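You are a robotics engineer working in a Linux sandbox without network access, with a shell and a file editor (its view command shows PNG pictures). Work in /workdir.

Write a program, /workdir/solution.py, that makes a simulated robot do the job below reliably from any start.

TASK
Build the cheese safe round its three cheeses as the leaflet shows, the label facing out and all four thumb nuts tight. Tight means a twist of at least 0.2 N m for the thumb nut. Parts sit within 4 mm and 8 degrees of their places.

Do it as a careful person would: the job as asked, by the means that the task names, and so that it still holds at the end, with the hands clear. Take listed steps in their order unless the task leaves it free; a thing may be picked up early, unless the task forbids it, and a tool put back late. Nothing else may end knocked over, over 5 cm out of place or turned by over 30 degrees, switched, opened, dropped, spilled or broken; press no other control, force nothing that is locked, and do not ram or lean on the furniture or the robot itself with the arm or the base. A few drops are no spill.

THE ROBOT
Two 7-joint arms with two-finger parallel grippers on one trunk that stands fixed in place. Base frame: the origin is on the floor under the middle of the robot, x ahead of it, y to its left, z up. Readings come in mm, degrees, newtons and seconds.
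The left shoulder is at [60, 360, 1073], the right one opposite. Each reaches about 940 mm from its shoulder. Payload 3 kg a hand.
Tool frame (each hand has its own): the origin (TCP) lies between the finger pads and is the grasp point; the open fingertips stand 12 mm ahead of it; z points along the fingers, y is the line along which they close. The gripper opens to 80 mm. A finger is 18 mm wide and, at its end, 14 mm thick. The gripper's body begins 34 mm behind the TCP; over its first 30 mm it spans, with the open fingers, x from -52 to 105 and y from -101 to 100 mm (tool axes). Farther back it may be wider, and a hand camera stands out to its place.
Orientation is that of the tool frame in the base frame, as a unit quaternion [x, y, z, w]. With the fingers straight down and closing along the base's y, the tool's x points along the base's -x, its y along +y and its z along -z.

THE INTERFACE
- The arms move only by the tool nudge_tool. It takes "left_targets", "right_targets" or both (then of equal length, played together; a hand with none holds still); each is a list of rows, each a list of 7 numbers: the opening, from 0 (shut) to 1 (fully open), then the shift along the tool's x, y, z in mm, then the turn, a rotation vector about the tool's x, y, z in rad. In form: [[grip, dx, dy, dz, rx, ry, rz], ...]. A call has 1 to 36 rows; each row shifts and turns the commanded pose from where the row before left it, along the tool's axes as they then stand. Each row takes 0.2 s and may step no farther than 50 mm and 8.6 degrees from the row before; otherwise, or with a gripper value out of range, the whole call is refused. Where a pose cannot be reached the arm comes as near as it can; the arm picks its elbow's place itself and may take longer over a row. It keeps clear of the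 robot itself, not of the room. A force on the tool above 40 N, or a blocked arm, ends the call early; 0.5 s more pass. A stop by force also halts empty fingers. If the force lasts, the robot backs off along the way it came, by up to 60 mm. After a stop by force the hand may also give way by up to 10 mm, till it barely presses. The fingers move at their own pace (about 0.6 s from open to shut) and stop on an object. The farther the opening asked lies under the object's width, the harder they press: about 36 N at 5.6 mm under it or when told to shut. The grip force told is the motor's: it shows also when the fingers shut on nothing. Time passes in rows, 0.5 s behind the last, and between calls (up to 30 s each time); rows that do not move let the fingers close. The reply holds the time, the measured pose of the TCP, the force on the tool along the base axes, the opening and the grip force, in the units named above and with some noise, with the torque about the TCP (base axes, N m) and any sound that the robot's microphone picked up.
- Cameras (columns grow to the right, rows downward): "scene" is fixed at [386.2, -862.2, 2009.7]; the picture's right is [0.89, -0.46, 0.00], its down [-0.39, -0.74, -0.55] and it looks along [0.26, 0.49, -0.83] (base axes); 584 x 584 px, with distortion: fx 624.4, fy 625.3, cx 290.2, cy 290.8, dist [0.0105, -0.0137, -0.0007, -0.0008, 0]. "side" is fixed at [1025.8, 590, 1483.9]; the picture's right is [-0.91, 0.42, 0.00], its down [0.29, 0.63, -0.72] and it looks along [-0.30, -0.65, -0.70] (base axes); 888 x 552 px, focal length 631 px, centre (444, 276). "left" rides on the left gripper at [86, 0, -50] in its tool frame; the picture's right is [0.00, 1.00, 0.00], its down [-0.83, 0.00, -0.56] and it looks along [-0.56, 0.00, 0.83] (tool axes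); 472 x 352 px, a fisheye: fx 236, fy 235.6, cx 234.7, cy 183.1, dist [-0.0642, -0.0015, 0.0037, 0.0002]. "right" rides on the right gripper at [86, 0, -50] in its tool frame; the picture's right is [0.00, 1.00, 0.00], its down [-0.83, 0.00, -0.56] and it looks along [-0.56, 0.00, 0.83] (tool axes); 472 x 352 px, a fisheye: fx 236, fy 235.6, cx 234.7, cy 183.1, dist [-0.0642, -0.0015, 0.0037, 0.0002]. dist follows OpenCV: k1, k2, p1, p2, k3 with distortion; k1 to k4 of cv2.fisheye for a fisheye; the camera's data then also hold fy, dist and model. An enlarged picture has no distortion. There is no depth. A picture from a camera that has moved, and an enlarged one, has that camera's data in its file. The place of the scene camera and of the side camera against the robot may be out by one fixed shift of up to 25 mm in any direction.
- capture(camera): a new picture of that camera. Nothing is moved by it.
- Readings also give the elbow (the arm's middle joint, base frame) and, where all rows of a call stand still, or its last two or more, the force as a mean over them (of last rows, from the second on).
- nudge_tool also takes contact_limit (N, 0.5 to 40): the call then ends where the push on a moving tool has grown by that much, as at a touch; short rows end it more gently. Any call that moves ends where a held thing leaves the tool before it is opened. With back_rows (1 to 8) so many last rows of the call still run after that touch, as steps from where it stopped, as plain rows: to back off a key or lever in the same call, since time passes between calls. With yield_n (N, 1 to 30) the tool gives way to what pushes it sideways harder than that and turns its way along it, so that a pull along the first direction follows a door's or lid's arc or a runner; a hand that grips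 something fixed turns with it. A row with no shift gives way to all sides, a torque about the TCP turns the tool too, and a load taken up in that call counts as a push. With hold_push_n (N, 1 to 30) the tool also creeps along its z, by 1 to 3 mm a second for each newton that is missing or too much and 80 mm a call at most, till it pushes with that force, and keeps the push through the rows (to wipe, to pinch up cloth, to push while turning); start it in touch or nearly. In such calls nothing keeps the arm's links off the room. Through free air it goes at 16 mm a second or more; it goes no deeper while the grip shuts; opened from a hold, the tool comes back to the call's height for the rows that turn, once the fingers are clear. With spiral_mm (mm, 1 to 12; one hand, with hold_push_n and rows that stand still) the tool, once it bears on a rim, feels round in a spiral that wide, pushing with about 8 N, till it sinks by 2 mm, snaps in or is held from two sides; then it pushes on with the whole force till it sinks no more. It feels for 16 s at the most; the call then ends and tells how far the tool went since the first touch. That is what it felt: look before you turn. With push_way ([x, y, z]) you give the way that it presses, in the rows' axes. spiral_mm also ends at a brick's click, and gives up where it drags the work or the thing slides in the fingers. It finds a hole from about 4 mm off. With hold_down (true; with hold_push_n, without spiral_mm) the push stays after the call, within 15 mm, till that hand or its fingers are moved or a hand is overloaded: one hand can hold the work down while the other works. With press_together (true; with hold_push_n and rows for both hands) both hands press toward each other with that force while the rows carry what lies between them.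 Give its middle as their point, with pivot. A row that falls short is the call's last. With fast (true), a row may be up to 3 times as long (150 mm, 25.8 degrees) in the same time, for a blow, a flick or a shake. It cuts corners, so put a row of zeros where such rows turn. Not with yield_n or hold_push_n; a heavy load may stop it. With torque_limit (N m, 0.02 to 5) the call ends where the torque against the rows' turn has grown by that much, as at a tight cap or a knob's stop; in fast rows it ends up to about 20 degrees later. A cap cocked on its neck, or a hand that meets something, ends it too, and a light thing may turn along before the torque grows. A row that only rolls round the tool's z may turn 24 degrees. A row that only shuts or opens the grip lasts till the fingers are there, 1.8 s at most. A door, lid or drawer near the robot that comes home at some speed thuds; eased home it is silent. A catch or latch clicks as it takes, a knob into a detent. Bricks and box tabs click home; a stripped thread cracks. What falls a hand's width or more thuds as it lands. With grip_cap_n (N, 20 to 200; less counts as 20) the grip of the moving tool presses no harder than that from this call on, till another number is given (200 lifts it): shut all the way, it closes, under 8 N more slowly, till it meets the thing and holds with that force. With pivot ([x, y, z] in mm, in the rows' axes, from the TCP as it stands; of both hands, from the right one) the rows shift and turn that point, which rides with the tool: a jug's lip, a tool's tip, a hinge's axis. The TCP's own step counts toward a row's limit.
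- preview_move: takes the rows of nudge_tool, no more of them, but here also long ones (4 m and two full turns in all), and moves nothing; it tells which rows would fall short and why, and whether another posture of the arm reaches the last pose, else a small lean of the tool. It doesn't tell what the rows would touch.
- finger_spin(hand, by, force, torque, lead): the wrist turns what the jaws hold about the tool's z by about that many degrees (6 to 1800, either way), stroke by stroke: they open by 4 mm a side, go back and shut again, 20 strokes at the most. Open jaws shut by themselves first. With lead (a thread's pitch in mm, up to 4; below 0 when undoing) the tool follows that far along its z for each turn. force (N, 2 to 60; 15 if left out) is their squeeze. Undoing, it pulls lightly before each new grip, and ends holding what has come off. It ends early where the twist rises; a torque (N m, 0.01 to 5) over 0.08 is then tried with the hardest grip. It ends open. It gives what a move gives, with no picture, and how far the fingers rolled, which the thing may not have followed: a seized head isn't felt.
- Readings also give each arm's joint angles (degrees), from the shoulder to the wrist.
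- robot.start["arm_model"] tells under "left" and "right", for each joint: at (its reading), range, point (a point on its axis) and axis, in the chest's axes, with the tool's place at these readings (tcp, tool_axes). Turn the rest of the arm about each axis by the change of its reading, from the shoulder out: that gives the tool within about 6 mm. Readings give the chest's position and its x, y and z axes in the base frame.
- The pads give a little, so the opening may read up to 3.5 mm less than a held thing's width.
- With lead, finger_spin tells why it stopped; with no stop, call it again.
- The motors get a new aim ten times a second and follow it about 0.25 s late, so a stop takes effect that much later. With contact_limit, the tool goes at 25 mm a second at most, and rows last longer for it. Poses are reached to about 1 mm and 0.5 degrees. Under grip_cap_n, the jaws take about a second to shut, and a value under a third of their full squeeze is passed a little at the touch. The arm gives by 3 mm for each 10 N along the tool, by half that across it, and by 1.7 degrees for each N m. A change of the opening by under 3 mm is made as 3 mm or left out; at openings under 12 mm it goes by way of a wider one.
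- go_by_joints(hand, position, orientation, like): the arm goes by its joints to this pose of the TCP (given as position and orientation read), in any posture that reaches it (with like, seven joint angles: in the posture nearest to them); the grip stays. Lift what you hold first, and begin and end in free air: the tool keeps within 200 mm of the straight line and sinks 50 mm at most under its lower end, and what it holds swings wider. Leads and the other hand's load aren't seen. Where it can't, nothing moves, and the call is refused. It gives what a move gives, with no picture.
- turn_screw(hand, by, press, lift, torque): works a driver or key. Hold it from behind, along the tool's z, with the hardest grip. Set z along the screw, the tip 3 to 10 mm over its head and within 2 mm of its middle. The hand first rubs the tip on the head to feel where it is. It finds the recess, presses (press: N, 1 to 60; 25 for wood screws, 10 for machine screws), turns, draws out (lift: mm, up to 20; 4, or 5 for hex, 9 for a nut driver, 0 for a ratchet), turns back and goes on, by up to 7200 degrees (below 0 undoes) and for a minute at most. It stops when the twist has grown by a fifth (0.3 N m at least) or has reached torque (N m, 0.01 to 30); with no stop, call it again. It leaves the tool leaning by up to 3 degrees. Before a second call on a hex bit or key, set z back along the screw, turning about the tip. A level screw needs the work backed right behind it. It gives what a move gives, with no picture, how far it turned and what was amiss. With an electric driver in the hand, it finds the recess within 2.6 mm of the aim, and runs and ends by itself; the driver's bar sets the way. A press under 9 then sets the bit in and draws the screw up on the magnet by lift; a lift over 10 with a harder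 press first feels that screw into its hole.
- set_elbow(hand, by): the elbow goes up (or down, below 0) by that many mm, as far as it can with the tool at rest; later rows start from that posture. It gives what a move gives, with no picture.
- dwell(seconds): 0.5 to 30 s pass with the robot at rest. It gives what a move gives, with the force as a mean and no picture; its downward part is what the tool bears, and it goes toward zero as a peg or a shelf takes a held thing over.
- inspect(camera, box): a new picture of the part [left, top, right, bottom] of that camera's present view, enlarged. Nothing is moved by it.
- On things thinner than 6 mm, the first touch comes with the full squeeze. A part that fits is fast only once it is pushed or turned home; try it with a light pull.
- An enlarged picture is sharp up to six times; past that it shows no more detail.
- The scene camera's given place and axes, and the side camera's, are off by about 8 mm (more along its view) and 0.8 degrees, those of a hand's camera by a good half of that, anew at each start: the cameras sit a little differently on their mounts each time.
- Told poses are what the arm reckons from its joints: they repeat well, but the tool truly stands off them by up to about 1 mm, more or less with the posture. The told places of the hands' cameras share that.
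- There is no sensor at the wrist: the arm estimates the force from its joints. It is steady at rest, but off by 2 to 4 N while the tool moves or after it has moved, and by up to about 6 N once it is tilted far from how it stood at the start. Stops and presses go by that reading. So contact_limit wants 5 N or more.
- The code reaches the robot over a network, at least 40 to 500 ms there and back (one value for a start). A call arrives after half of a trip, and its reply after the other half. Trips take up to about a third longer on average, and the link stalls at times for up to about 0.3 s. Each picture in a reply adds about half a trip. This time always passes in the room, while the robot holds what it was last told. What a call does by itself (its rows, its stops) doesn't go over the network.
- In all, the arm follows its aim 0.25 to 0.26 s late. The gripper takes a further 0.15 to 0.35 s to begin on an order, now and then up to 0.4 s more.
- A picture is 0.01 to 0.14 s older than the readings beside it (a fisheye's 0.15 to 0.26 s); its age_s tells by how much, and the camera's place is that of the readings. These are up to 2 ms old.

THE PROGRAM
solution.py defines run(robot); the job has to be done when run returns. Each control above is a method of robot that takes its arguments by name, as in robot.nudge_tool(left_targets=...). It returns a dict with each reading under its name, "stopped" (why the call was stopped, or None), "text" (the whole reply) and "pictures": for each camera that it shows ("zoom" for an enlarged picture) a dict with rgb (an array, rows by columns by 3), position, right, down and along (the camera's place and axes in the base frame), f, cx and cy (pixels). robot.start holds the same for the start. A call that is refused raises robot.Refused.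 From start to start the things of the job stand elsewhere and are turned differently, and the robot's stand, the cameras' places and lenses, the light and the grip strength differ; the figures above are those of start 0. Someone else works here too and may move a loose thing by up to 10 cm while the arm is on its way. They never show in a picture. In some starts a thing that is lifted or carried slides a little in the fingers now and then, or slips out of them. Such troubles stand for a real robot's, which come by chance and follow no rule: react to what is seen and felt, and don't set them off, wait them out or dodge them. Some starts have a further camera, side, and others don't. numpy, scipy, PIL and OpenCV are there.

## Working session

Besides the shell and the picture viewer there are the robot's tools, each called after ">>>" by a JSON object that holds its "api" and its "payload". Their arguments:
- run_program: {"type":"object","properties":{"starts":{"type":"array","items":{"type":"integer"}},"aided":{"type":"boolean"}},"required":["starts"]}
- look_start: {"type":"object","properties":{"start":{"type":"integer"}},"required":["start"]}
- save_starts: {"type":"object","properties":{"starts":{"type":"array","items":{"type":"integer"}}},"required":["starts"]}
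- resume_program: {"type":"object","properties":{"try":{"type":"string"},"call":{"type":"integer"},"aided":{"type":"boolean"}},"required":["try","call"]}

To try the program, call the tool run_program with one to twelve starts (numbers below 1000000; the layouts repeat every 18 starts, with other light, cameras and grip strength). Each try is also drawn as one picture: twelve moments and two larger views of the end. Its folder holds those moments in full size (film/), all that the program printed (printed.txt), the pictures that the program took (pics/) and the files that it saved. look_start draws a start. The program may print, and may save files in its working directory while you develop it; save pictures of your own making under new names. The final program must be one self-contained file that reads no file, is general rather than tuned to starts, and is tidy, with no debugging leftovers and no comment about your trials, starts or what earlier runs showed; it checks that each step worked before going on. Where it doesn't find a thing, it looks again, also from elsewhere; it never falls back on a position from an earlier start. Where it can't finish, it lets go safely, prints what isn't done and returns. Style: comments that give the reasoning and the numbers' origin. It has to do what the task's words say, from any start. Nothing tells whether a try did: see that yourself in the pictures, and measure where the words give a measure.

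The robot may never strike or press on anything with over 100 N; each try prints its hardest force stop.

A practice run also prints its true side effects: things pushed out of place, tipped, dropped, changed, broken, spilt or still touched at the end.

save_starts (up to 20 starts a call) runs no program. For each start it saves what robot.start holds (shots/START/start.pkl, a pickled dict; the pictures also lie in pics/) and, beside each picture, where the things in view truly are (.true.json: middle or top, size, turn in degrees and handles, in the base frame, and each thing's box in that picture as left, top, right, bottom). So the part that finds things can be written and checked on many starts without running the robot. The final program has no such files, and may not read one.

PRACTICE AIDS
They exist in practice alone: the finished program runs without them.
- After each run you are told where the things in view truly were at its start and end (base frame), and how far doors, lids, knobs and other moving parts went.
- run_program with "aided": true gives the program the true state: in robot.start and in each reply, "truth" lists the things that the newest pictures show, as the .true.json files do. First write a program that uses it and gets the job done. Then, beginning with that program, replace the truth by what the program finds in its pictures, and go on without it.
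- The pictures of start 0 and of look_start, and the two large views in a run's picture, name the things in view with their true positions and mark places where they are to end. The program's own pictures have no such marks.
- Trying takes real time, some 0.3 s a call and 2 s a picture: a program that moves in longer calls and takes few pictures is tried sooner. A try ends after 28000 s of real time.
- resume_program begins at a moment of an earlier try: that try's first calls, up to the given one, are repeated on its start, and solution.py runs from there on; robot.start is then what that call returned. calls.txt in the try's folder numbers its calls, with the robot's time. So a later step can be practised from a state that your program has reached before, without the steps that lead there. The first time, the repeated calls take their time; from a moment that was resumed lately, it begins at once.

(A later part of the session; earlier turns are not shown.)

```bash
cd /workdir; ls runs | tail -15; cat dev/bench.py
```

```text
022_start68
022_start69
022_start70
023_start71
023_start72
023_start73
023_start74
023_start75
023_start76
023_start77
023_start78
023_start79
023_start80
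023_start81
023_start82


# ----------------------------------------------------------------------------
# The bench: what stands where, and moving among it
# ----------------------------------------------------------------------------

class Failure(Exception):
    """The job cannot go on."""


def freedom(part):
    if part.hand:
        return SUNK if part.kind == "nut" else GRIPPED_ROUND if part.shape.is_round else GRIPPED
    return STANDING_ROUND if part.shape.is_round and not part.has_fallen else STANDING


# Stances (x, y, z, yaw) of the left and right hand for a look round the table.
# They are high above everything, and far enough apart in yaw to tell a shift
# of the camera on its hand from a shift of what it sees.
LOOK_ROUND = [((590, 250, 1080, 180), (610, -260, 1080, 180)),
              ((660, -20, 1020, 180), (740, -330, 1010, 110)),
              ((720, 90, 1010, 90), (680, -480, 1010, 180)),
              ((720, 330, 1010, 110), (760, -330, 1010, 270))]

# Joint angles at the arms' rest, from the arm model. With the elbow upright, fingers that point forwards
# and down come in line with the forearm, where the wrist flips and runs into its ends; with the elbow to
# the right they stay 15 degrees off it.
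UPRIGHT = [-15, 12, 0, 113, 0, 55, -15]
ELBOW_RIGHT = [80, 47, -90, 107, 50, 79, -45]


class Grip:
    """A way to hold a part: the tool's pose in the part's frame, the part's width there, and how far the
    fingertips go down beside it. The hand looks from `hover` mm back; the open fingers have `margin` to each side."""

    is_makeshift = False

    def __init__(self, pose, width, depth, hover=45.0, drawback=0.0, settled=None, shut=0.0, margin=6.5):
        self.pose, self.width, self.depth, self.hover, self.drawback = pose, width, depth, hover, drawback
        self.opening, self.shut = width + 2 * margin, shut
        self.settled = pose if settled is None else settled     # once the pads have lined the part up


class Bench(Rig):
    def __init__(self, robot):
        super().__init__(robot)
        self.parts = []
        self.lost = []          # those of them that have to be searched for

    def all_of(self, *kinds):
        return [part for part in self.parts if part.kind in kinds]

    @property
    def base(self):
        return self.all_of("base")[0]

    def built(self):
        return [part for part in self.parts if part.seat is not None]

    def pose_of(self, part):
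        return getattr(self, part.hand).pose @ part.pose if part.hand else part.pose

    def in_room(self, arm=None):
        """The parts that stand free, and the one that this arm holds."""
        return [part for part in self.parts if part.hand in (None, arm and arm.name)]

    def on_base(self, part):
        return (np.abs(apply(inverse(self.base.pose), self.pose_of(part)[:3, 3])[:2]) < self.base.shape.high[:2]).all()

    def cloud(self, without=()):
        """Points on all that stands free; the one on the floor is there for an empty table."""
        return np.vstack([np.zeros(3)] + [apply(p.pose, p.shape.skin) for p in self.in_room() if p not in without])

    def follow(self, leader):
        """The base and what is built on it go together: where one of them is tells where all are."""
        pose = self.base.pose if leader.seat is None else leader.pose @ inverse(leader.seat)
        self.base.pose = placed(*pose[:3, 3], yaw_of(pose))
        for part in self.built():
            part.pose = self.base.pose @ part.seat

    def look(self, arm, part, sigma=None, least=0.45):
        """Enlarge a part and fit its pose. Returns whether it is there; if not, its pose stays as it was.
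        A board that has been slid may lag by 20 mm, so its edges are also sought farther off."""
        view, before = self.enlarged(arm, apply(part.pose, part.shape.skin), 10), part.pose
        tries = [(least, ())] + [(0.7, (24, FROM_AFAR))] * (part.kind in ("base", "roof"))
        for enough, reach in tries if view else ():
            part.pose = placed(*before[:3, 3], yaw_of(before)) if tilt_of(before) < 1 else before
            if fit([view], {part: freedom(part) if sigma is None else sigma}, self.in_room(arm), *reach)[part] > enough:
                return True
        part.pose = before
        return False

    # -- moving

    def way(self, arm, goal, cloud):
        """Straight there if that is clear, but a load only for a short way. Else a load
        is kept low, and an empty hand goes up, across and down, no higher than need be."""
        distance, angle = gap(arm.pose, goal)
        short = not arm.held or np.linalg.norm(goal[:2, 3] - arm.pose[:2, 3]) < 60
        if distance < 15 and angle < 10 or short and is_clear(arm, [arm.aim, goal], cloud):
            return [goal]
        if arm.held:
            route = arm.route([arm.aim, *carry_route(arm, goal, cloud)], 29)
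            return [arm.within_reach(pose) for pose in route[1:-1]] + [goal]
        for height in max(arm.aim[2, 3], goal[2, 3]) + np.arange(0, 330, 15):
            up, down = arm.climb(arm.aim, height), arm.climb(goal, height)[::-1]
            if height > 1130 or is_clear(arm, [up[-1], down[0]], cloud):
                break
        return up[1:] + down

    def travel(self, arm, goal, opening=None, make_room=True):
        """Go there past whatever stands between, while the other arm gets out of the way."""
        if opening is not None:
            arm.opening = opening
        arm.bound_for = goal
        goals, other = {arm: goal}, self.left if arm is self.right else self.right
        if make_room and not other.held and gap(other.pose, other.rest)[0] > 20:
            goals[other] = other.rest
        self.travel_all(goals, 1)

    def travel_all(self, goals, settle):
        """Go to {arm: goal}. An arm that is bound for where the other hand still is, within 300 mm, waits for that."""
        cloud = self.cloud()
        waiting = [arm for arm, other in permutations(goals, 2)
                   if arm.side * (goals[arm][1, 3] - other.pose[1, 3]) < 300]
        for movers in filter(None, ([arm for arm in goals if arm not in waiting], waiting)):
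            self.move({arm: self.checked_way(arm, goals[arm], cloud) for arm in movers}, settle=settle)

    def checked_way(self, arm, goal, cloud):
        """With a tilted hand, a way can run the wrist into its ends. Then the fingers turn down half way; or the
        arm changes over by its joints, so high that its load may sink by 50 mm and still clear the rods."""
        poses = self.way(arm, goal, cloud)
        if max(arm.aim[2, 2], goal[2, 2]) < -np.cos(np.radians(15)) or self.can_follow(arm, poses):
            return poses
        for height, twist in product((960, 1060), (0, 60, -60)):
            up, down = arm.climb(arm.aim, height), arm.climb(goal, height)[::-1]
            place = (up[-1] + down[0])[:3, 3] / 2
            half_way = arm.within_reach(tool_pose(*place, arm.easy_yaw(place) + twist), 20)
            if is_clear(arm, [up[-1], half_way, down[0]], cloud) and self.can_follow(arm, [*up, half_way, *down]):
                return [*up, half_way, *down]
        for height in (1110, 1030):
            if self.can_follow(arm, arm.climb(arm.aim, height)):
                self.move({arm: arm.climb(arm.aim, height)})
                self.go_by_joints(arm, [arm.climb(goal, over)[-1] for over in (1110, 1080, 1140)], UPRIGHT)
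                break
        poses = self.way(arm, goal, cloud)
        if not self.can_follow(arm, poses):
            raise Mishap(f"the {arm.name} arm finds no way")
        return poses

    def feel(self, arm, goal, limit=7.0, step=5.0):
        """Go slowly to the goal and stop at a touch. Returns how far before the goal that came, 0 if none did.
        The stop comes 0.25 s late, which adds about 4 N for each mm of a step: short steps where a touch is likely."""
        stopped = self.play({arm: arm.rows([goal], step) + arm.still(1)}, contact_limit=limit)
        if stopped and "as much as was asked" not in stopped:
            raise Mishap(stopped)
        return gap(arm.pose, goal)[0] if stopped else 0.0

    def take_posture(self, arm, posture=UPRIGHT, slack=45):
        """Passing near the upright, the upper arm winds up bit by bit, which swings the elbow to one side."""
        has_flipped = arm.joints[5] < 0
        if (abs(arm.joints[2] - posture[2]) > slack or has_flipped) and not arm.held:
            self.travel(arm, arm.rest, make_room=False)
            self.go_by_joints(arm, [arm.within_reach(raised(arm.rest, height)) for height in (40, 70, 10)], posture)

    def set_opening(self, arm, opening):
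        arm.opening = opening
        self.play({arm: arm.still(1)})

    # -- taking and leaving

    def rate_grips(self, arm, part, grips):
        """The cost of the best grip, and that grip or None. It has most room for the
        fingers and least turn of the wrist, and hasn't gone wrong before."""
        cloud, best, least = self.cloud([part]), None, np.inf
        for grip in grips:
            tool = part.pose @ grip.pose
            way_in = [tool @ shift(z=-back) for back in np.linspace(grip.hover, 0, 3)]
            if (grip.drawback < least and arm.reaches(tool) and arm.reaches(way_in[0], 2)
                    and table_clearance(tool, grip.opening) > 1):
                room = min(clearance(pose, grip.opening, cloud) for pose in way_in)
                cost = (grip.drawback + 40 / max(room, 0.1) + abs(arm.twist(tool)) / 90
                        + 3 * arm.misses_at(way_in[0]) ** 2)
                if room > 1.5 and cost < least and forearm_room(arm, tool[:3, 3], tool[:3, 2], cloud) > 0:
                    best, least = grip, cost
        return least, best

    def best_grip(self, arm, part, grips):
        return self.rate_grips(arm, part, grips)[1]

    def approach(self, arm, part, grips):
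        """Look at the part from just before it, again if it isn't quite where it was; then
        bring the open fingers round it. Returns the grip, or None if this arm has none."""
        for _ in range(5):
            grip, before = self.best_grip(arm, part, grips), part.pose
            if grip is None:
                return None
            self.travel(arm, part.pose @ grip.pose @ shift(z=-grip.hover), grip.opening)
            # A toppled panel shows only its edge from here; the search has seen it better.
            if not (isinstance(part.shape, FlatPanel) or self.look(arm, part)):
                self.lost.append(part)
                raise Mishap(f"the {part.kind} isn't where it was")
            if gap(before, part.pose)[0] < 8 and self.best_grip(arm, part, [grip]):
                self.reach_round(arm, part, grip)
                return grip
        raise Mishap(f"the {part.kind} can't be made out from close by")

    def reach_round(self, arm, part, grip):
        goal = part.pose @ grip.pose
        self.move({arm: [goal @ shift(z=-grip.depth - 5)]})
        if self.feel(arm, goal) > 2.5:
            self.move({arm: [goal @ shift(z=-grip.hover)]})
            raise Mishap(f"the fingers met something on their way round the {part.kind}")

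    def close_on(self, arm, part, grip):
        """Shut the fingers and check by their opening that the part is between them."""
        self.set_opening(arm, grip.shut)
        if not arm.pinches(grip):
            width = arm.width
            self.set_opening(arm, grip.opening)
            self.move({arm: [arm.pose @ shift(z=-grip.hover)]})
            raise Mishap(f"the fingers stopped at {width:.0f} mm, not on the {part.kind}")
        # The pads line the part up across them; along them it stays where it was.
        off = to_step(inverse(arm.pose) @ part.pose @ grip.pose) * (1, 0, 1, 0, 1, 0)
        part.pose, part.hand = from_step(off) @ inverse(grip.settled), arm.name
        arm.held, arm.grip = part, grip

    def take(self, arm, part, grips):
        """Returns the grip, or None if this arm has none."""
        if part.home is None:
            part.home = part.pose
        try:
            grip = self.approach(arm, part, grips)
            if grip:
                self.close_on(arm, part, grip)
        except Mishap:
            if part.has_fallen or isinstance(part.shape, FlatPanel):    # it may lie otherwise than it seemed to
                self.lost.append(part)
            raise
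        return grip

    def leave(self, arm):
        """From now on the held part counts as standing where it is."""
        part, arm.held = arm.held, None
        part.pose, part.hand = arm.pose @ part.pose, None

    def let_go(self, arm):
        if arm.held:
            self.leave(arm)
        self.set_opening(arm, arm.grip.opening)
        self.move({arm: [arm.within_reach(arm.aim @ shift(z=-arm.grip.hover))]}, settle=1)

    def lift(self, arm, height):
        self.move({arm: [arm.within_reach(raised(arm.aim, height))]}, step=20)

    def tool_for(self, arm, pose, height=0.0):
        """Where the tool has to be for the held part to be this high over a pose."""
        return raised(pose, height) @ inverse(arm.held.pose)

    def touch_down(self, arm, pose):
        part = arm.held
        self.travel(arm, self.tool_for(arm, pose, 20))
        if part.kind in PANELS:     # one that hangs askew swings level as it lands
            self.feel(arm, self.tool_for(arm, pose, -6), step=2.0)
        else:
            with suppress(Mishap):  # if it can't be made out in the fingers, it goes all the way by feel
                self.check_hold(arm)
                self.move({arm: [self.tool_for(arm, pose, 5)]})
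            self.feel(arm, self.tool_for(arm, pose, -0.7), step=2.0)

    def put_down(self, arm, pose):
        """Set the held part down and see where it has come to rest."""
        part = arm.held
        self.touch_down(arm, pose)
        self.let_go(arm)
        part.pose = part.home = pose
        if tilt_of(pose) > 1 or part.shape is not SHAPES[part.kind] or not self.look(arm, part):
            self.lost.append(part)
            self.find_lost()

    def view_of_held(self, arm):
        return self.enlarged(arm, apply(self.pose_of(arm.held), arm.held.shape.skin), 16)

    def check_hold(self, arm, sigma=None):
        """See how the part sits in the fingers now. Returns by how many degrees it has swung."""
        part, before = arm.held, arm.held.pose
        if fit_held(self.view_of_held(arm), part, freedom(part) if sigma is None else sigma, self.in_room(arm)) < 0.45:
            part.pose = before
            raise Mishap(f"the {part.kind} doesn't sit in the fingers as it did")
        return gap(before, part.pose)[1]

    def against_table(self, arm, tool):
        """A pose near this one, and on the way to it, with bare table under the held part and behind
        its foot: wood doesn't show against wood. The lines of sight lean by 27 degrees."""
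        room, offsets = room_map(self.cloud(), TABLE_AREA), lattice((-200, -200, 0), (260, 400, 0), 20)
        backdrop, places = apply(tool, lattice((-140, -30, 0), (0, 30, 0), 20)), tool[:3, 3] + offsets
        cost = (1.5 * np.linalg.norm(offsets, axis=1) + 0.5 * np.linalg.norm((places - arm.pose[:3, 3])[:, :2], axis=1)
                + 4 * (110 - room(places)).clip(0))
        return next((frame(offset) @ tool for offset in offsets[np.argsort(cost)]
                     if room(backdrop + offset).min() > 18 and arm.is_at_ease(frame(offset) @ tool)), tool)

    def best_lie(self, arm):
        """How the held part can be set down with the fingers closing level and the hand off the table: as nearly
        upright as can be. A round part rolls to rest from any lean; a tall one has to settle upright, or else lie."""
        part = arm.held
        steady = np.degrees(np.arctan2(0.7 * part.shape.high[1], part.shape.middle[2]))
        attitudes = [tool_pose(0, 0, 0, 0, tilt) @ frame(axes=part.pose[:3, :3])
                     for tilt in sorted(range(-77, 78), key=abs)]
        for attitude in sorted(attitudes, key=lambda attitude: tilt_of(attitude) // 2.5):
            lean = tilt_of(attitude)
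            lie = part.shape.resting(attitude if lean > 2.5 else np.eye(4))
            if ((part.shape.is_round or lean < max(steady, 2.5) or abs(lean - 90) < 2.5)
                    and table_clearance(self.tool_for(arm, shift(800, 0, TABLE) @ lie), arm.grip.opening) > 1):
                return lie
        raise Failure(f"the {part.kind} can't be set down as it is held")

    def free_spots(self, arm, keep_clear):
        """Poses for the held part, on the table or the slate, the roomiest first. The right arm reaches
        them too, unless the part only has to keep clear of something. One that is going to lie is stood
        up best with its top to the right."""
        def awkwardness(pose):
            tool = self.tool_for(arm, pose)
            return abs(arm.twist(tool)) + 10 * arm.want_of_bend(tool) + 300 * pose[1, 2] * (tilt_of(pose) > 45)

        part, lie, cloud = arm.held, self.best_lie(arm), self.cloud()
        things, slate = np.vstack([cloud, keep_clear]), self.all_of("slate")[0]
        on_table = lattice((600, -300, TABLE), (800, 300, TABLE), 10)
        on_slate = apply(slate.pose, lattice((-90, 0, SLATE_TOP), (90, 0, SLATE_TOP), 10))
        room = np.r_[room_map(things, ROOM)(on_table).clip(0, 90),
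                     room_map(things[things[:, 2] > TABLE + SLATE_TOP + 2], ROOM)(on_slate).clip(0, 75) - 25]
        spots = np.vstack([on_table, on_slate])
        too_far = self.right.spare_reach(spots + 15 * UP) < 15
        merit = (np.minimum(room, spots[:, 0] - 570) - 20 * too_far
                 - np.linalg.norm(spots - self.pose_of(part)[:3, 3], axis=1) / 30)
        for spot, is_too_far in zip(spots[np.argsort(-merit)], too_far[np.argsort(-merit)]):
            if arm.spare_reach(spot + 15 * UP) > 15 and (len(keep_clear) or not is_too_far):
                for pose in sorted((placed(*spot, yaw) @ lie for yaw in range(0, 360, 30)), key=awkwardness):
                    tool = self.tool_for(arm, pose, 9)
                    way = [raised(tool, 15), *(tool @ shift(z=-back) for back in np.linspace(0, arm.grip.hover, 4))]
                    if not arm.misses_at(tool) and clearance(tool, arm.grip.opening, cloud, part) > 8 and all(
                            arm.reaches(each, 12) and arm.want_of_bend(each) < 15 and clearance(each, 80, cloud) > 8
                            for each in way) and forearm_room(arm, tool[:3, 3], tool[:3, 2], cloud) > 0:
                        yield pose

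    def free_spot(self, arm, keep_clear=np.zeros((0, 3)), suits=lambda pose: True):
        """One of the roomiest; if possible one that suits, and to which the arm has a way."""
        spots = (list(islice(filter(suits, islice(self.free_spots(arm, keep_clear), 400)), 12))
                 or list(islice(self.free_spots(arm, keep_clear), 12)))
        if not spots:
            raise Failure(f"there is no room to put the {arm.held.kind} down")
        return next((spot for spot in spots if self.can_follow(arm, [self.tool_for(arm, spot)])), spots[0])

    # -- things that are not where they were

    def lookout(self, arm, pose):
        """A place to look from, as far over this pose as need be; an empty hand opens wide, so that it hides least."""
        if not arm.held:
            arm.opening = 80.0
        cloud = self.cloud()
        for height in range(60 if arm.held else 0, 300, 20):
            stand = arm.within_reach(raised(pose, height), 20)
            if clearance(stand, arm.span, cloud, arm.held) > 15:
                break
        return stand

    def views_round(self, part, close):
        """Three pictures by the nearer arm: enlarged ones from close by, yet over all loose parts, or wide ones."""
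        place = part.middle
        arm = min(self.arms, key=lambda arm: np.linalg.norm(place - arm.shoulder))
        self.take_posture(arm)
        height, views = max(place[2], TABLE + 25) + 130 if close else 1010, []
        for twist in np.array([100, 0, -100]) * (1 if arm.twist(arm.aim) > 0 else -1):
            self.travel(arm, self.lookout(arm, tool_pose(*place[:2], height, arm.easy_yaw(place) + twist) @ shift(50)))
            views.append(self.enlarged(arm, apply(part.pose, part.shape.skin), 25) if close else self.picture(arm))
        return [view for view in views if view]

    def look_from(self, stances):
        self.travel_all({arm: self.lookout(arm, tool_pose(*stance)) for arm, stance in zip(self.arms, stances)}, 2)
        return [self.picture(arm) for arm in self.arms]

    def search(self, part):
        """Look round the part's last place, then over the whole table, and check each likely place from close by.
        Chance alone gives a support of up to 0.5, so a find under 0.62 is taken only if there is no better one."""
        gone = list(filter(self.on_base, self.in_room())) if part is self.base or part.seat is not None else []
        others = [other for other in self.in_room() if other not in gone + self.lost]
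        cargo, best, most = self.built() if part is self.base else [], None, 0.5
        for attempt in range(4):
            if attempt % 2:
                stances = np.add(LOOK_ROUND, np.array([-4, 20, 0, 10]) * (attempt - 1))
                views, area = [view for pair in stances for view in self.look_from(pair)], TABLE_AREA
            else:
                views, area = self.views_round(part, close=False), (part.middle[:2] - 170, part.middle[:2] + 170)
            for guess in islice(likely_places(part, views, area, others, cargo), 3):
                close = self.views_round(guess, close=True)
                found, support = make_out(guess, close, others, cargo)
                if support > most:
                    best, most = (found.shape, oriented(found, part.pose, close)), support
                if support > 0.62:
                    break
            if most > 0.62 or best and attempt:
                part.shape, part.pose = best
                return self.follow(part)
        raise Failure(f"the {part.kind} is not to be found")

    def find_lost(self):
        while self.lost:
            self.search(self.lost[0])
            self.lost = [part for part in self.lost if part is not self.lost[0]]

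    def withdraw(self, arm, least=0):
        """Rise gently, by `least` mm or more, until the hand and its load are clear of everything."""
        def room(pose):
            return min(clearance(pose, arm.span, cloud, arm.held), table_clearance(pose, arm.span, arm.held) + 5)

        cloud = self.cloud(self.lost)
        height = next((height for height in range(least, 200, 5) if room(raised(arm.aim, height)) >= 12), 200)
        for _ in range(3):
            if height >= 3:
                height = self.feel(arm, arm.within_reach(raised(arm.aim, height)), limit=12.0)

    def get_clear(self):
        """After a mishap: open the empty hands, note what has left the fingers, and rise off the work."""
        self.play({arm: arm.still(2) for arm in self.arms})
        for arm in self.arms:
            is_open = arm.squeeze <= 2
            if arm.held and not arm.pinches(arm.grip):
                self.lost.append(arm.held)
                self.leave(arm)
                is_open = False
            if arm.held or is_open:
                self.withdraw(arm)
            else:
                self.set_opening(arm, arm.grip.opening)
                self.withdraw(arm, int(arm.grip.hover))

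    def stand_down(self):
        """Put back whatever is still held, by feel, and take the hands away."""
        with suppress(Mishap, self.robot.Refused):
            self.get_clear()
        for arm in self.arms:
            with suppress(Mishap, Failure, self.robot.Refused):
                if arm.held:
                    spot = arm.held.home
                    tool = self.tool_for(arm, spot)
                    if not arm.reaches(tool) or table_clearance(tool, arm.grip.opening) < 1:
                        spot = self.free_spot(arm)
                    self.travel(arm, self.tool_for(arm, spot, 35), make_room=False)
                    self.feel(arm, self.tool_for(arm, spot, -10), step=2.0)
                    self.let_go(arm)
                self.travel(arm, arm.rest, make_room=False)
```

```bash
cd /workdir; dev/lg 023_start73 2 6 200 | grep -v ' play ' | head -150
```

```text
[68 130] ===== 2 bring the base within reach
[68 130] ===== 3 rack
[70 132] fit rack sup 0.77 d [ 0.02 -0.81 -1.4 -0.24 -0. 0.2 ] at [ 644.1 -476.3 737.7 -110.58 0.24]
[72 134] STOP
[76 143] hold rack sup 0.94 d(tool) [-0.11 -0.23 0.93 -0.05 -0.2 0.05] at [-11.44 81.78 26.76 0.21 -0.28 -89.95]
[77 143] fit base sup 0.62 d [-0.47 -0.24 -0.83 -0.13 0.02 -0.2 ] at [798.21 -54.84 739.17 -90.18 0.13]
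[79 144] hold rack sup 0.95 d(tool) [-0.14 -0.02 0.09 0.01 0.05 -0.01] at [-11.54 81.76 26.86 0.17 -0.24 -89.96]
[80 144] fit base sup 0.65 d [ 0.04 0.07 -1.14 -0.11 0.01 0.1 ] at [798.28 -54.87 738.86 -90.09 0.11]
[82 146] hold rack sup 0.94 d(tool) [ 0.03 -0.37 -0.09 -0.04 0.08 -0.1 ] at [-11.33 81.43 26.73 0.08 -0.21 -90.07]
[83 146] fit base sup 0.60 d [-0.58 -0.29 -0.59 -0.03 0.02 0.62] at [797.98 -54.3 739.41 -89.47 0.03]
[83 146] fit base sup 0.60 d [-0.57 -0.3 -0.6 -0.03 0.01 0.62] at [797.98 -54.31 739.4 -89.47 0.04]
[83 146] PRINT Starting the step again: the base isn't where it was.
[90 160] make_out wide base sup 0.87 middle [798.81 -55.27 821.06] yaw 90 tilt 0 up [ 0. -0. 1.]
[96 173] make_out close base sup 0.82 middle [798.95 -55.08 820.52] yaw 90 tilt 0 up [-0. 0. 1.]
[98 179] hold rack sup 0.94 d(tool) [-0.07 0.32 0.14 0.19 -0.11 -0.04] at [-11.39 81.67 27.12 0.32 -0.14 -90.11]
[99 179] fit base sup 0.64 d [-0.3 -0.51 -0.99 -0.08 0.03 -0.13] at [798.38 -54.84 739.01 -90.09 0.08]
[101 181] hold rack sup 0.95 d(tool) [-0.13 -0.27 0.04 -0.06 0.09 -0.07] at [-11.38 81.44 27.09 0.2 -0.12 -90.18]
[102 181] fit base sup 0.56 d [-0.55 -0.24 -0.59 0.05 0.07 0.39] at [798.13 -54.29 739.41 -89.7 0.08]
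[102 181] fit base sup 0.63 d [-0.3 0.05 -0.74 0.02 0.03 0.22] at [798.43 -54.54 739.26 -89.87 0.04]
[102 181] PRINT Starting the step again: the base isn't where it was.
[109 194] make_out wide base sup 0.84 middle [798.91 -55.41 821.15] yaw 90 tilt 0 up [0. 0. 1.]
[115 207] make_out close base sup 0.81 middle [799.05 -55.33 820.78] yaw 90 tilt 0 up [-0. 0. 1.]
[117 213] hold rack sup 0.96 d(tool) [-0.17 0.31 0.83 0.17 1.57 0.12] at [-10.97 81.64 28.46 -0.91 1.25 -90.05]
[118 213] fit base sup 0.64 d [-0.71 -0.71 -1.12 -0.1 0.04 0.1 ] at [798.31 -54.72 738.88 -90.06 0.11]
[120 216] hold rack sup 0.94 d(tool) [ 0.1 -0.19 -0.13 0. 0.05 -0.02] at [-10.81 81.46 28.34 -0.95 1.29 -90.07]
[121 216] fit base sup 0.49 d [-0.32 -0.45 -0.48 0.05 0.07 -0.15] at [797.86 -54.4 739.52 -90.21 0.08]
[121 216] fit base sup 0.57 d [-0.79 -0.45 -0.67 0.06 0.07 0.52] at [797.85 -53.93 739.33 -89.54 0.09]
[121 216] PRINT Starting the step again: the base isn't where it was.
[128 229] make_out wide base sup 0.87 middle [798.77 -55.04 821.04] yaw 90 tilt 0 up [-0. -0. 1.]
[134 242] make_out close base sup 0.82 middle [798.88 -54.97 820.64] yaw 90 tilt 0 up [-0. 0. 1.]
[136 249] hold rack sup 0.92 d(tool) [ 0.03 0.14 -0.03 0. 0.01 -0.01] at [-10.75 81.6 28.32 -0.96 1.3 -90.09]
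[137 249] fit base sup 0.91 d [ 0.5 -0.43 -2.45 -0.1 -0.25 -0.08] at [798.36 -55.53 737.55 -90.05 0.27]
[139 252] hold rack sup 0.96 d(tool) [ 0.17 0.01 -0.13 0.06 -0.02 0.08] at [-10.71 81.57 28.26 -0.9 1.33 -90. ]
[140 252] fit base sup 0.74 d [-1.02 0.41 -1.47 -0.09 -0.01 0.22] at [798.77 -54.52 738.53 -89.83 0.1 ]
[143 255] hold rack sup 0.92 d(tool) [-0.01 -0.17 -0.02 -0.01 -0.01 -0.04] at [-10.68 81.41 28.22 -0.9 1.31 -90.04]
[146 258] fit rack sup 0.84 d [ 0.34 1.31 -0.65 0.09 0.12 -0.1 ] at [800.08 -54.85 751.89 -89.93 0.15]
[146 258] ===== 4 slide the base to the work place
[148 260] fit rack sup 0.81 d [ 0.5 -1.08 -0.85 -0.16 0.01 -0.11] at [799. -55.35 751.04 -90.03 0.16]
[156 274] fit base sup 0.22 d [ 0.51 5.37 0.07 -0.03 -0.04 -3.04] at [ 675.95 -436.06 740.07 -93.87 0.05]
[156 274] fit base sup 0.84 d [ 2.42 18.87 -2.21 -0.14 -0.23 -4.47] at [ 689.41 -438.18 737.79 -95.3 0.27]
[156 274] ===== 5 goat cheese
[158 278] fit goat cheese sup 0.46 d [ 1.61 1.38 -0.1 -0. 0. -0. ] at [ 622. -173.3 747.12 -87.71 0. ]
[164 288] hold goat cheese sup 0.92 d(tool) [-2.96 0.08 3.68 0.01 -1.19 -0. ] at [-6.07 0.08 18.09 0.01 -1.26 -0. ]
[165 288] fit base sup 0.50 d [ 4.27 -2.84 0.4 -0.02 0.04 0.21] at [ 686.19 -442.17 740.4 -95.09 0.04]
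[165 288] fit base sup 0.54 d [ 4.38 -2.99 0.52 -0. 0.04 0.25] at [ 686.04 -442.26 740.52 -95.05 0.04]
[165 288] PRINT Starting the step again: the base isn't where it was.
[173 303] make_out wide base sup 0.81 middle [ 690.11 -437.95 820.85] yaw 85 tilt 0 up [-0. -0. 1.]
[179 317] make_out close base sup 0.77 middle [ 690.21 -437.69 820.31] yaw 85 tilt 0 up [-0. 0. 1.]
[181 324] hold goat cheese sup 0.93 d(tool) [-0.15 0.08 0.15 0.07 -0.29 0. ] at [-6.31 0.14 18.21 0.09 -1.55 -0. ]
[182 324] fit base sup 0.48 d [ 4.45 -3.18 0.23 0.01 0.01 -0.05] at [ 686.57 -441.9 740.23 -95.1 0.02]
[182 324] fit base sup 0.50 d [ 4.8 -3.38 0.45 0.01 0.03 -0.01] at [ 686.34 -442.23 740.45 -95.06 0.04]
[182 324] PRINT Starting the step again: the base isn't where it was.
[190 340] make_out wide base sup 0.81 middle [ 690.23 -437.7 820.85] yaw 85 tilt 0 up [-0. -0. 1.]
[196 352] make_out close base sup 0.78 middle [ 690.22 -437.33 820.51] yaw 85 tilt 0 up [-0. 0. 1.]
[198 360] hold goat cheese sup 0.94 d(tool) [-0.03 0. 0.01 0.07 0.01 0. ] at [-6.34 0.12 18.23 0.15 -1.54 -0. ]
[199 360] fit base sup 0.50 d [ 4.91 -3.33 0.36 0. 0.04 0.2 ] at [ 686.41 -442.03 740.36 -95.04 0.04]
[199 360] fit base sup 0.51 d [ 5.05 -3.41 0.43 0. 0.04 0.21] at [ 686.32 -442.17 740.43 -95.03 0.04]
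[199 360] PRINT Starting the step again: the base isn't where it was.
[207 375] make_out wide base sup 0.83 middle [ 690.39 -437.76 820.94] yaw 85 tilt 0 up [-0. 0. 1.]
[213 388] make_out close base sup 0.78 middle [ 690.17 -437.48 820.5 ] yaw 85 tilt 0 up [-0. 0. 1.]
[215 395] hold goat cheese sup 0.98 d(tool) [ 0.06 -0.02 -0.12 0.07 0.2 0. ] at [-6.21 0.07 18.13 0.22 -1.34 -0. ]
[216 395] fit base sup 0.46 d [ 4.47 -3.29 0.2 0. 0.01 0.16] at [ 686.46 -441.76 740.2 -95.08 0.01]
[216 395] fit base sup 0.49 d [ 4.97 -3.53 0.45 0.01 0.05 0.23] at [ 686.17 -442.24 740.45 -95.02 0.05]
[216 395] PRINT Starting the step again: the base isn't where it was.
[224 410] make_out wide base sup 0.83 middle [ 690.28 -437.81 820.85] yaw 85 tilt 0 up [-0. 0. 1.]
[230 423] make_out close base sup 0.79 middle [ 690.21 -437.42 820.47] yaw 85 tilt 0 up [-0. -0. 1.]
[232 430] hold goat cheese sup 0.94 d(tool) [ 0.01 0.01 0.01 0.04 -0.06 0. ] at [-6.22 0.07 18.13 0.26 -1.4 -0. ]
[233 430] fit base sup 0.45 d [ 4.61 -3.19 0.18 -0.01 -0. 0.08] at [ 686.62 -441.83 740.18 -95.15 0.01]
[233 430] fit base sup 0.46 d [ 4.81 -3.29 0.29 -0.01 0.01 0.1 ] at [ 686.49 -442.02 740.29 -95.13 0.01]
[233 430] PRINT Starting the step again: the base isn't where it was.
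[241 445] make_out wide base sup 0.82 middle [ 690.2 -437.91 820.87] yaw 85 tilt 0 up [0. 0. 1.]
[247 458] make_out close base sup 0.78 middle [ 690.26 -437.19 820.44] yaw 85 tilt 0 up [-0. 0. 1.]
[249 465] hold goat cheese sup 0.94 d(tool) [ 0. -0. -0.01 0.05 0.08 0. ] at [-6.19 0.05 18.13 0.32 -1.32 -0. ]
[250 465] fit base sup 0.48 d [ 4.74 -3.39 0.24 0.01 0.01 0.14] at [ 686.41 -441.73 740.24 -95.09 0.02]
[250 465] fit base sup 0.52 d [ 5.06 -3.67 0.51 0.03 0.02 0.17] at [ 686.11 -442.02 740.51 -95.07 0.03]
[250 465] PRINT Starting the step again: the base isn't where it was.
[258 480] make_out wide base sup 0.83 middle [ 690.31 -437.93 820.76] yaw 85 tilt 0 up [-0. 0. 1.]
[264 494] make_out close base sup 0.80 middle [ 690.14 -437.27 820.51] yaw 85 tilt 0 up [-0. 0. 1.]
[266 501] hold goat cheese sup 0.93 d(tool) [-0.01 -0. 0.05 0.04 -0.13 0. ] at [-6.24 0.03 18.17 0.36 -1.44 -0. ]
[267 501] fit base sup 0.52 d [ 4.85 -3.28 0.22 -0. 0.04 -0. ] at [ 686.39 -441.97 740.22 -95.08 0.04]
[267 501] fit base sup 0.54 d [ 5.19 -3.57 0.47 0.03 0.03 -0.01] at [ 686.07 -442.28 740.47 -95.09 0.04]
[267 501] PRINT Starting the step again: the base isn't where it was.
[275 517] make_out wide base sup 0.81 middle [ 689.92 -437.99 820.71] yaw 85 tilt 0 up [ 0. -0. 1.]
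[281 530] make_out close base sup 0.79 middle [ 690.32 -437.46 820.36] yaw 85 tilt 0 up [-0. 0. 1.]
[283 537] hold goat cheese sup 0.93 d(tool) [ 0.06 -0.02 -0.09 0.06 0.23 -0. ] at [-6.11 -0.01 18.1 0.43 -1.22 -0.01]
[284 537] fit base sup 0.49 d [ 4.6 -3.47 0.21 -0.02 0.02 0.03] at [ 686.4 -441.85 740.21 -95.21 0.03]
[284 537] fit base sup 0.50 d [ 4.9 -3.75 0.46 0. 0.04 0.08] at [ 686.1 -442.12 740.46 -95.16 0.04]
[284 537] PRINT Starting the step again: the base isn't where it was.
[284 537] EXC Traceback (most recent call last):
[284 537] PRINT 
[289 551] STOP
```

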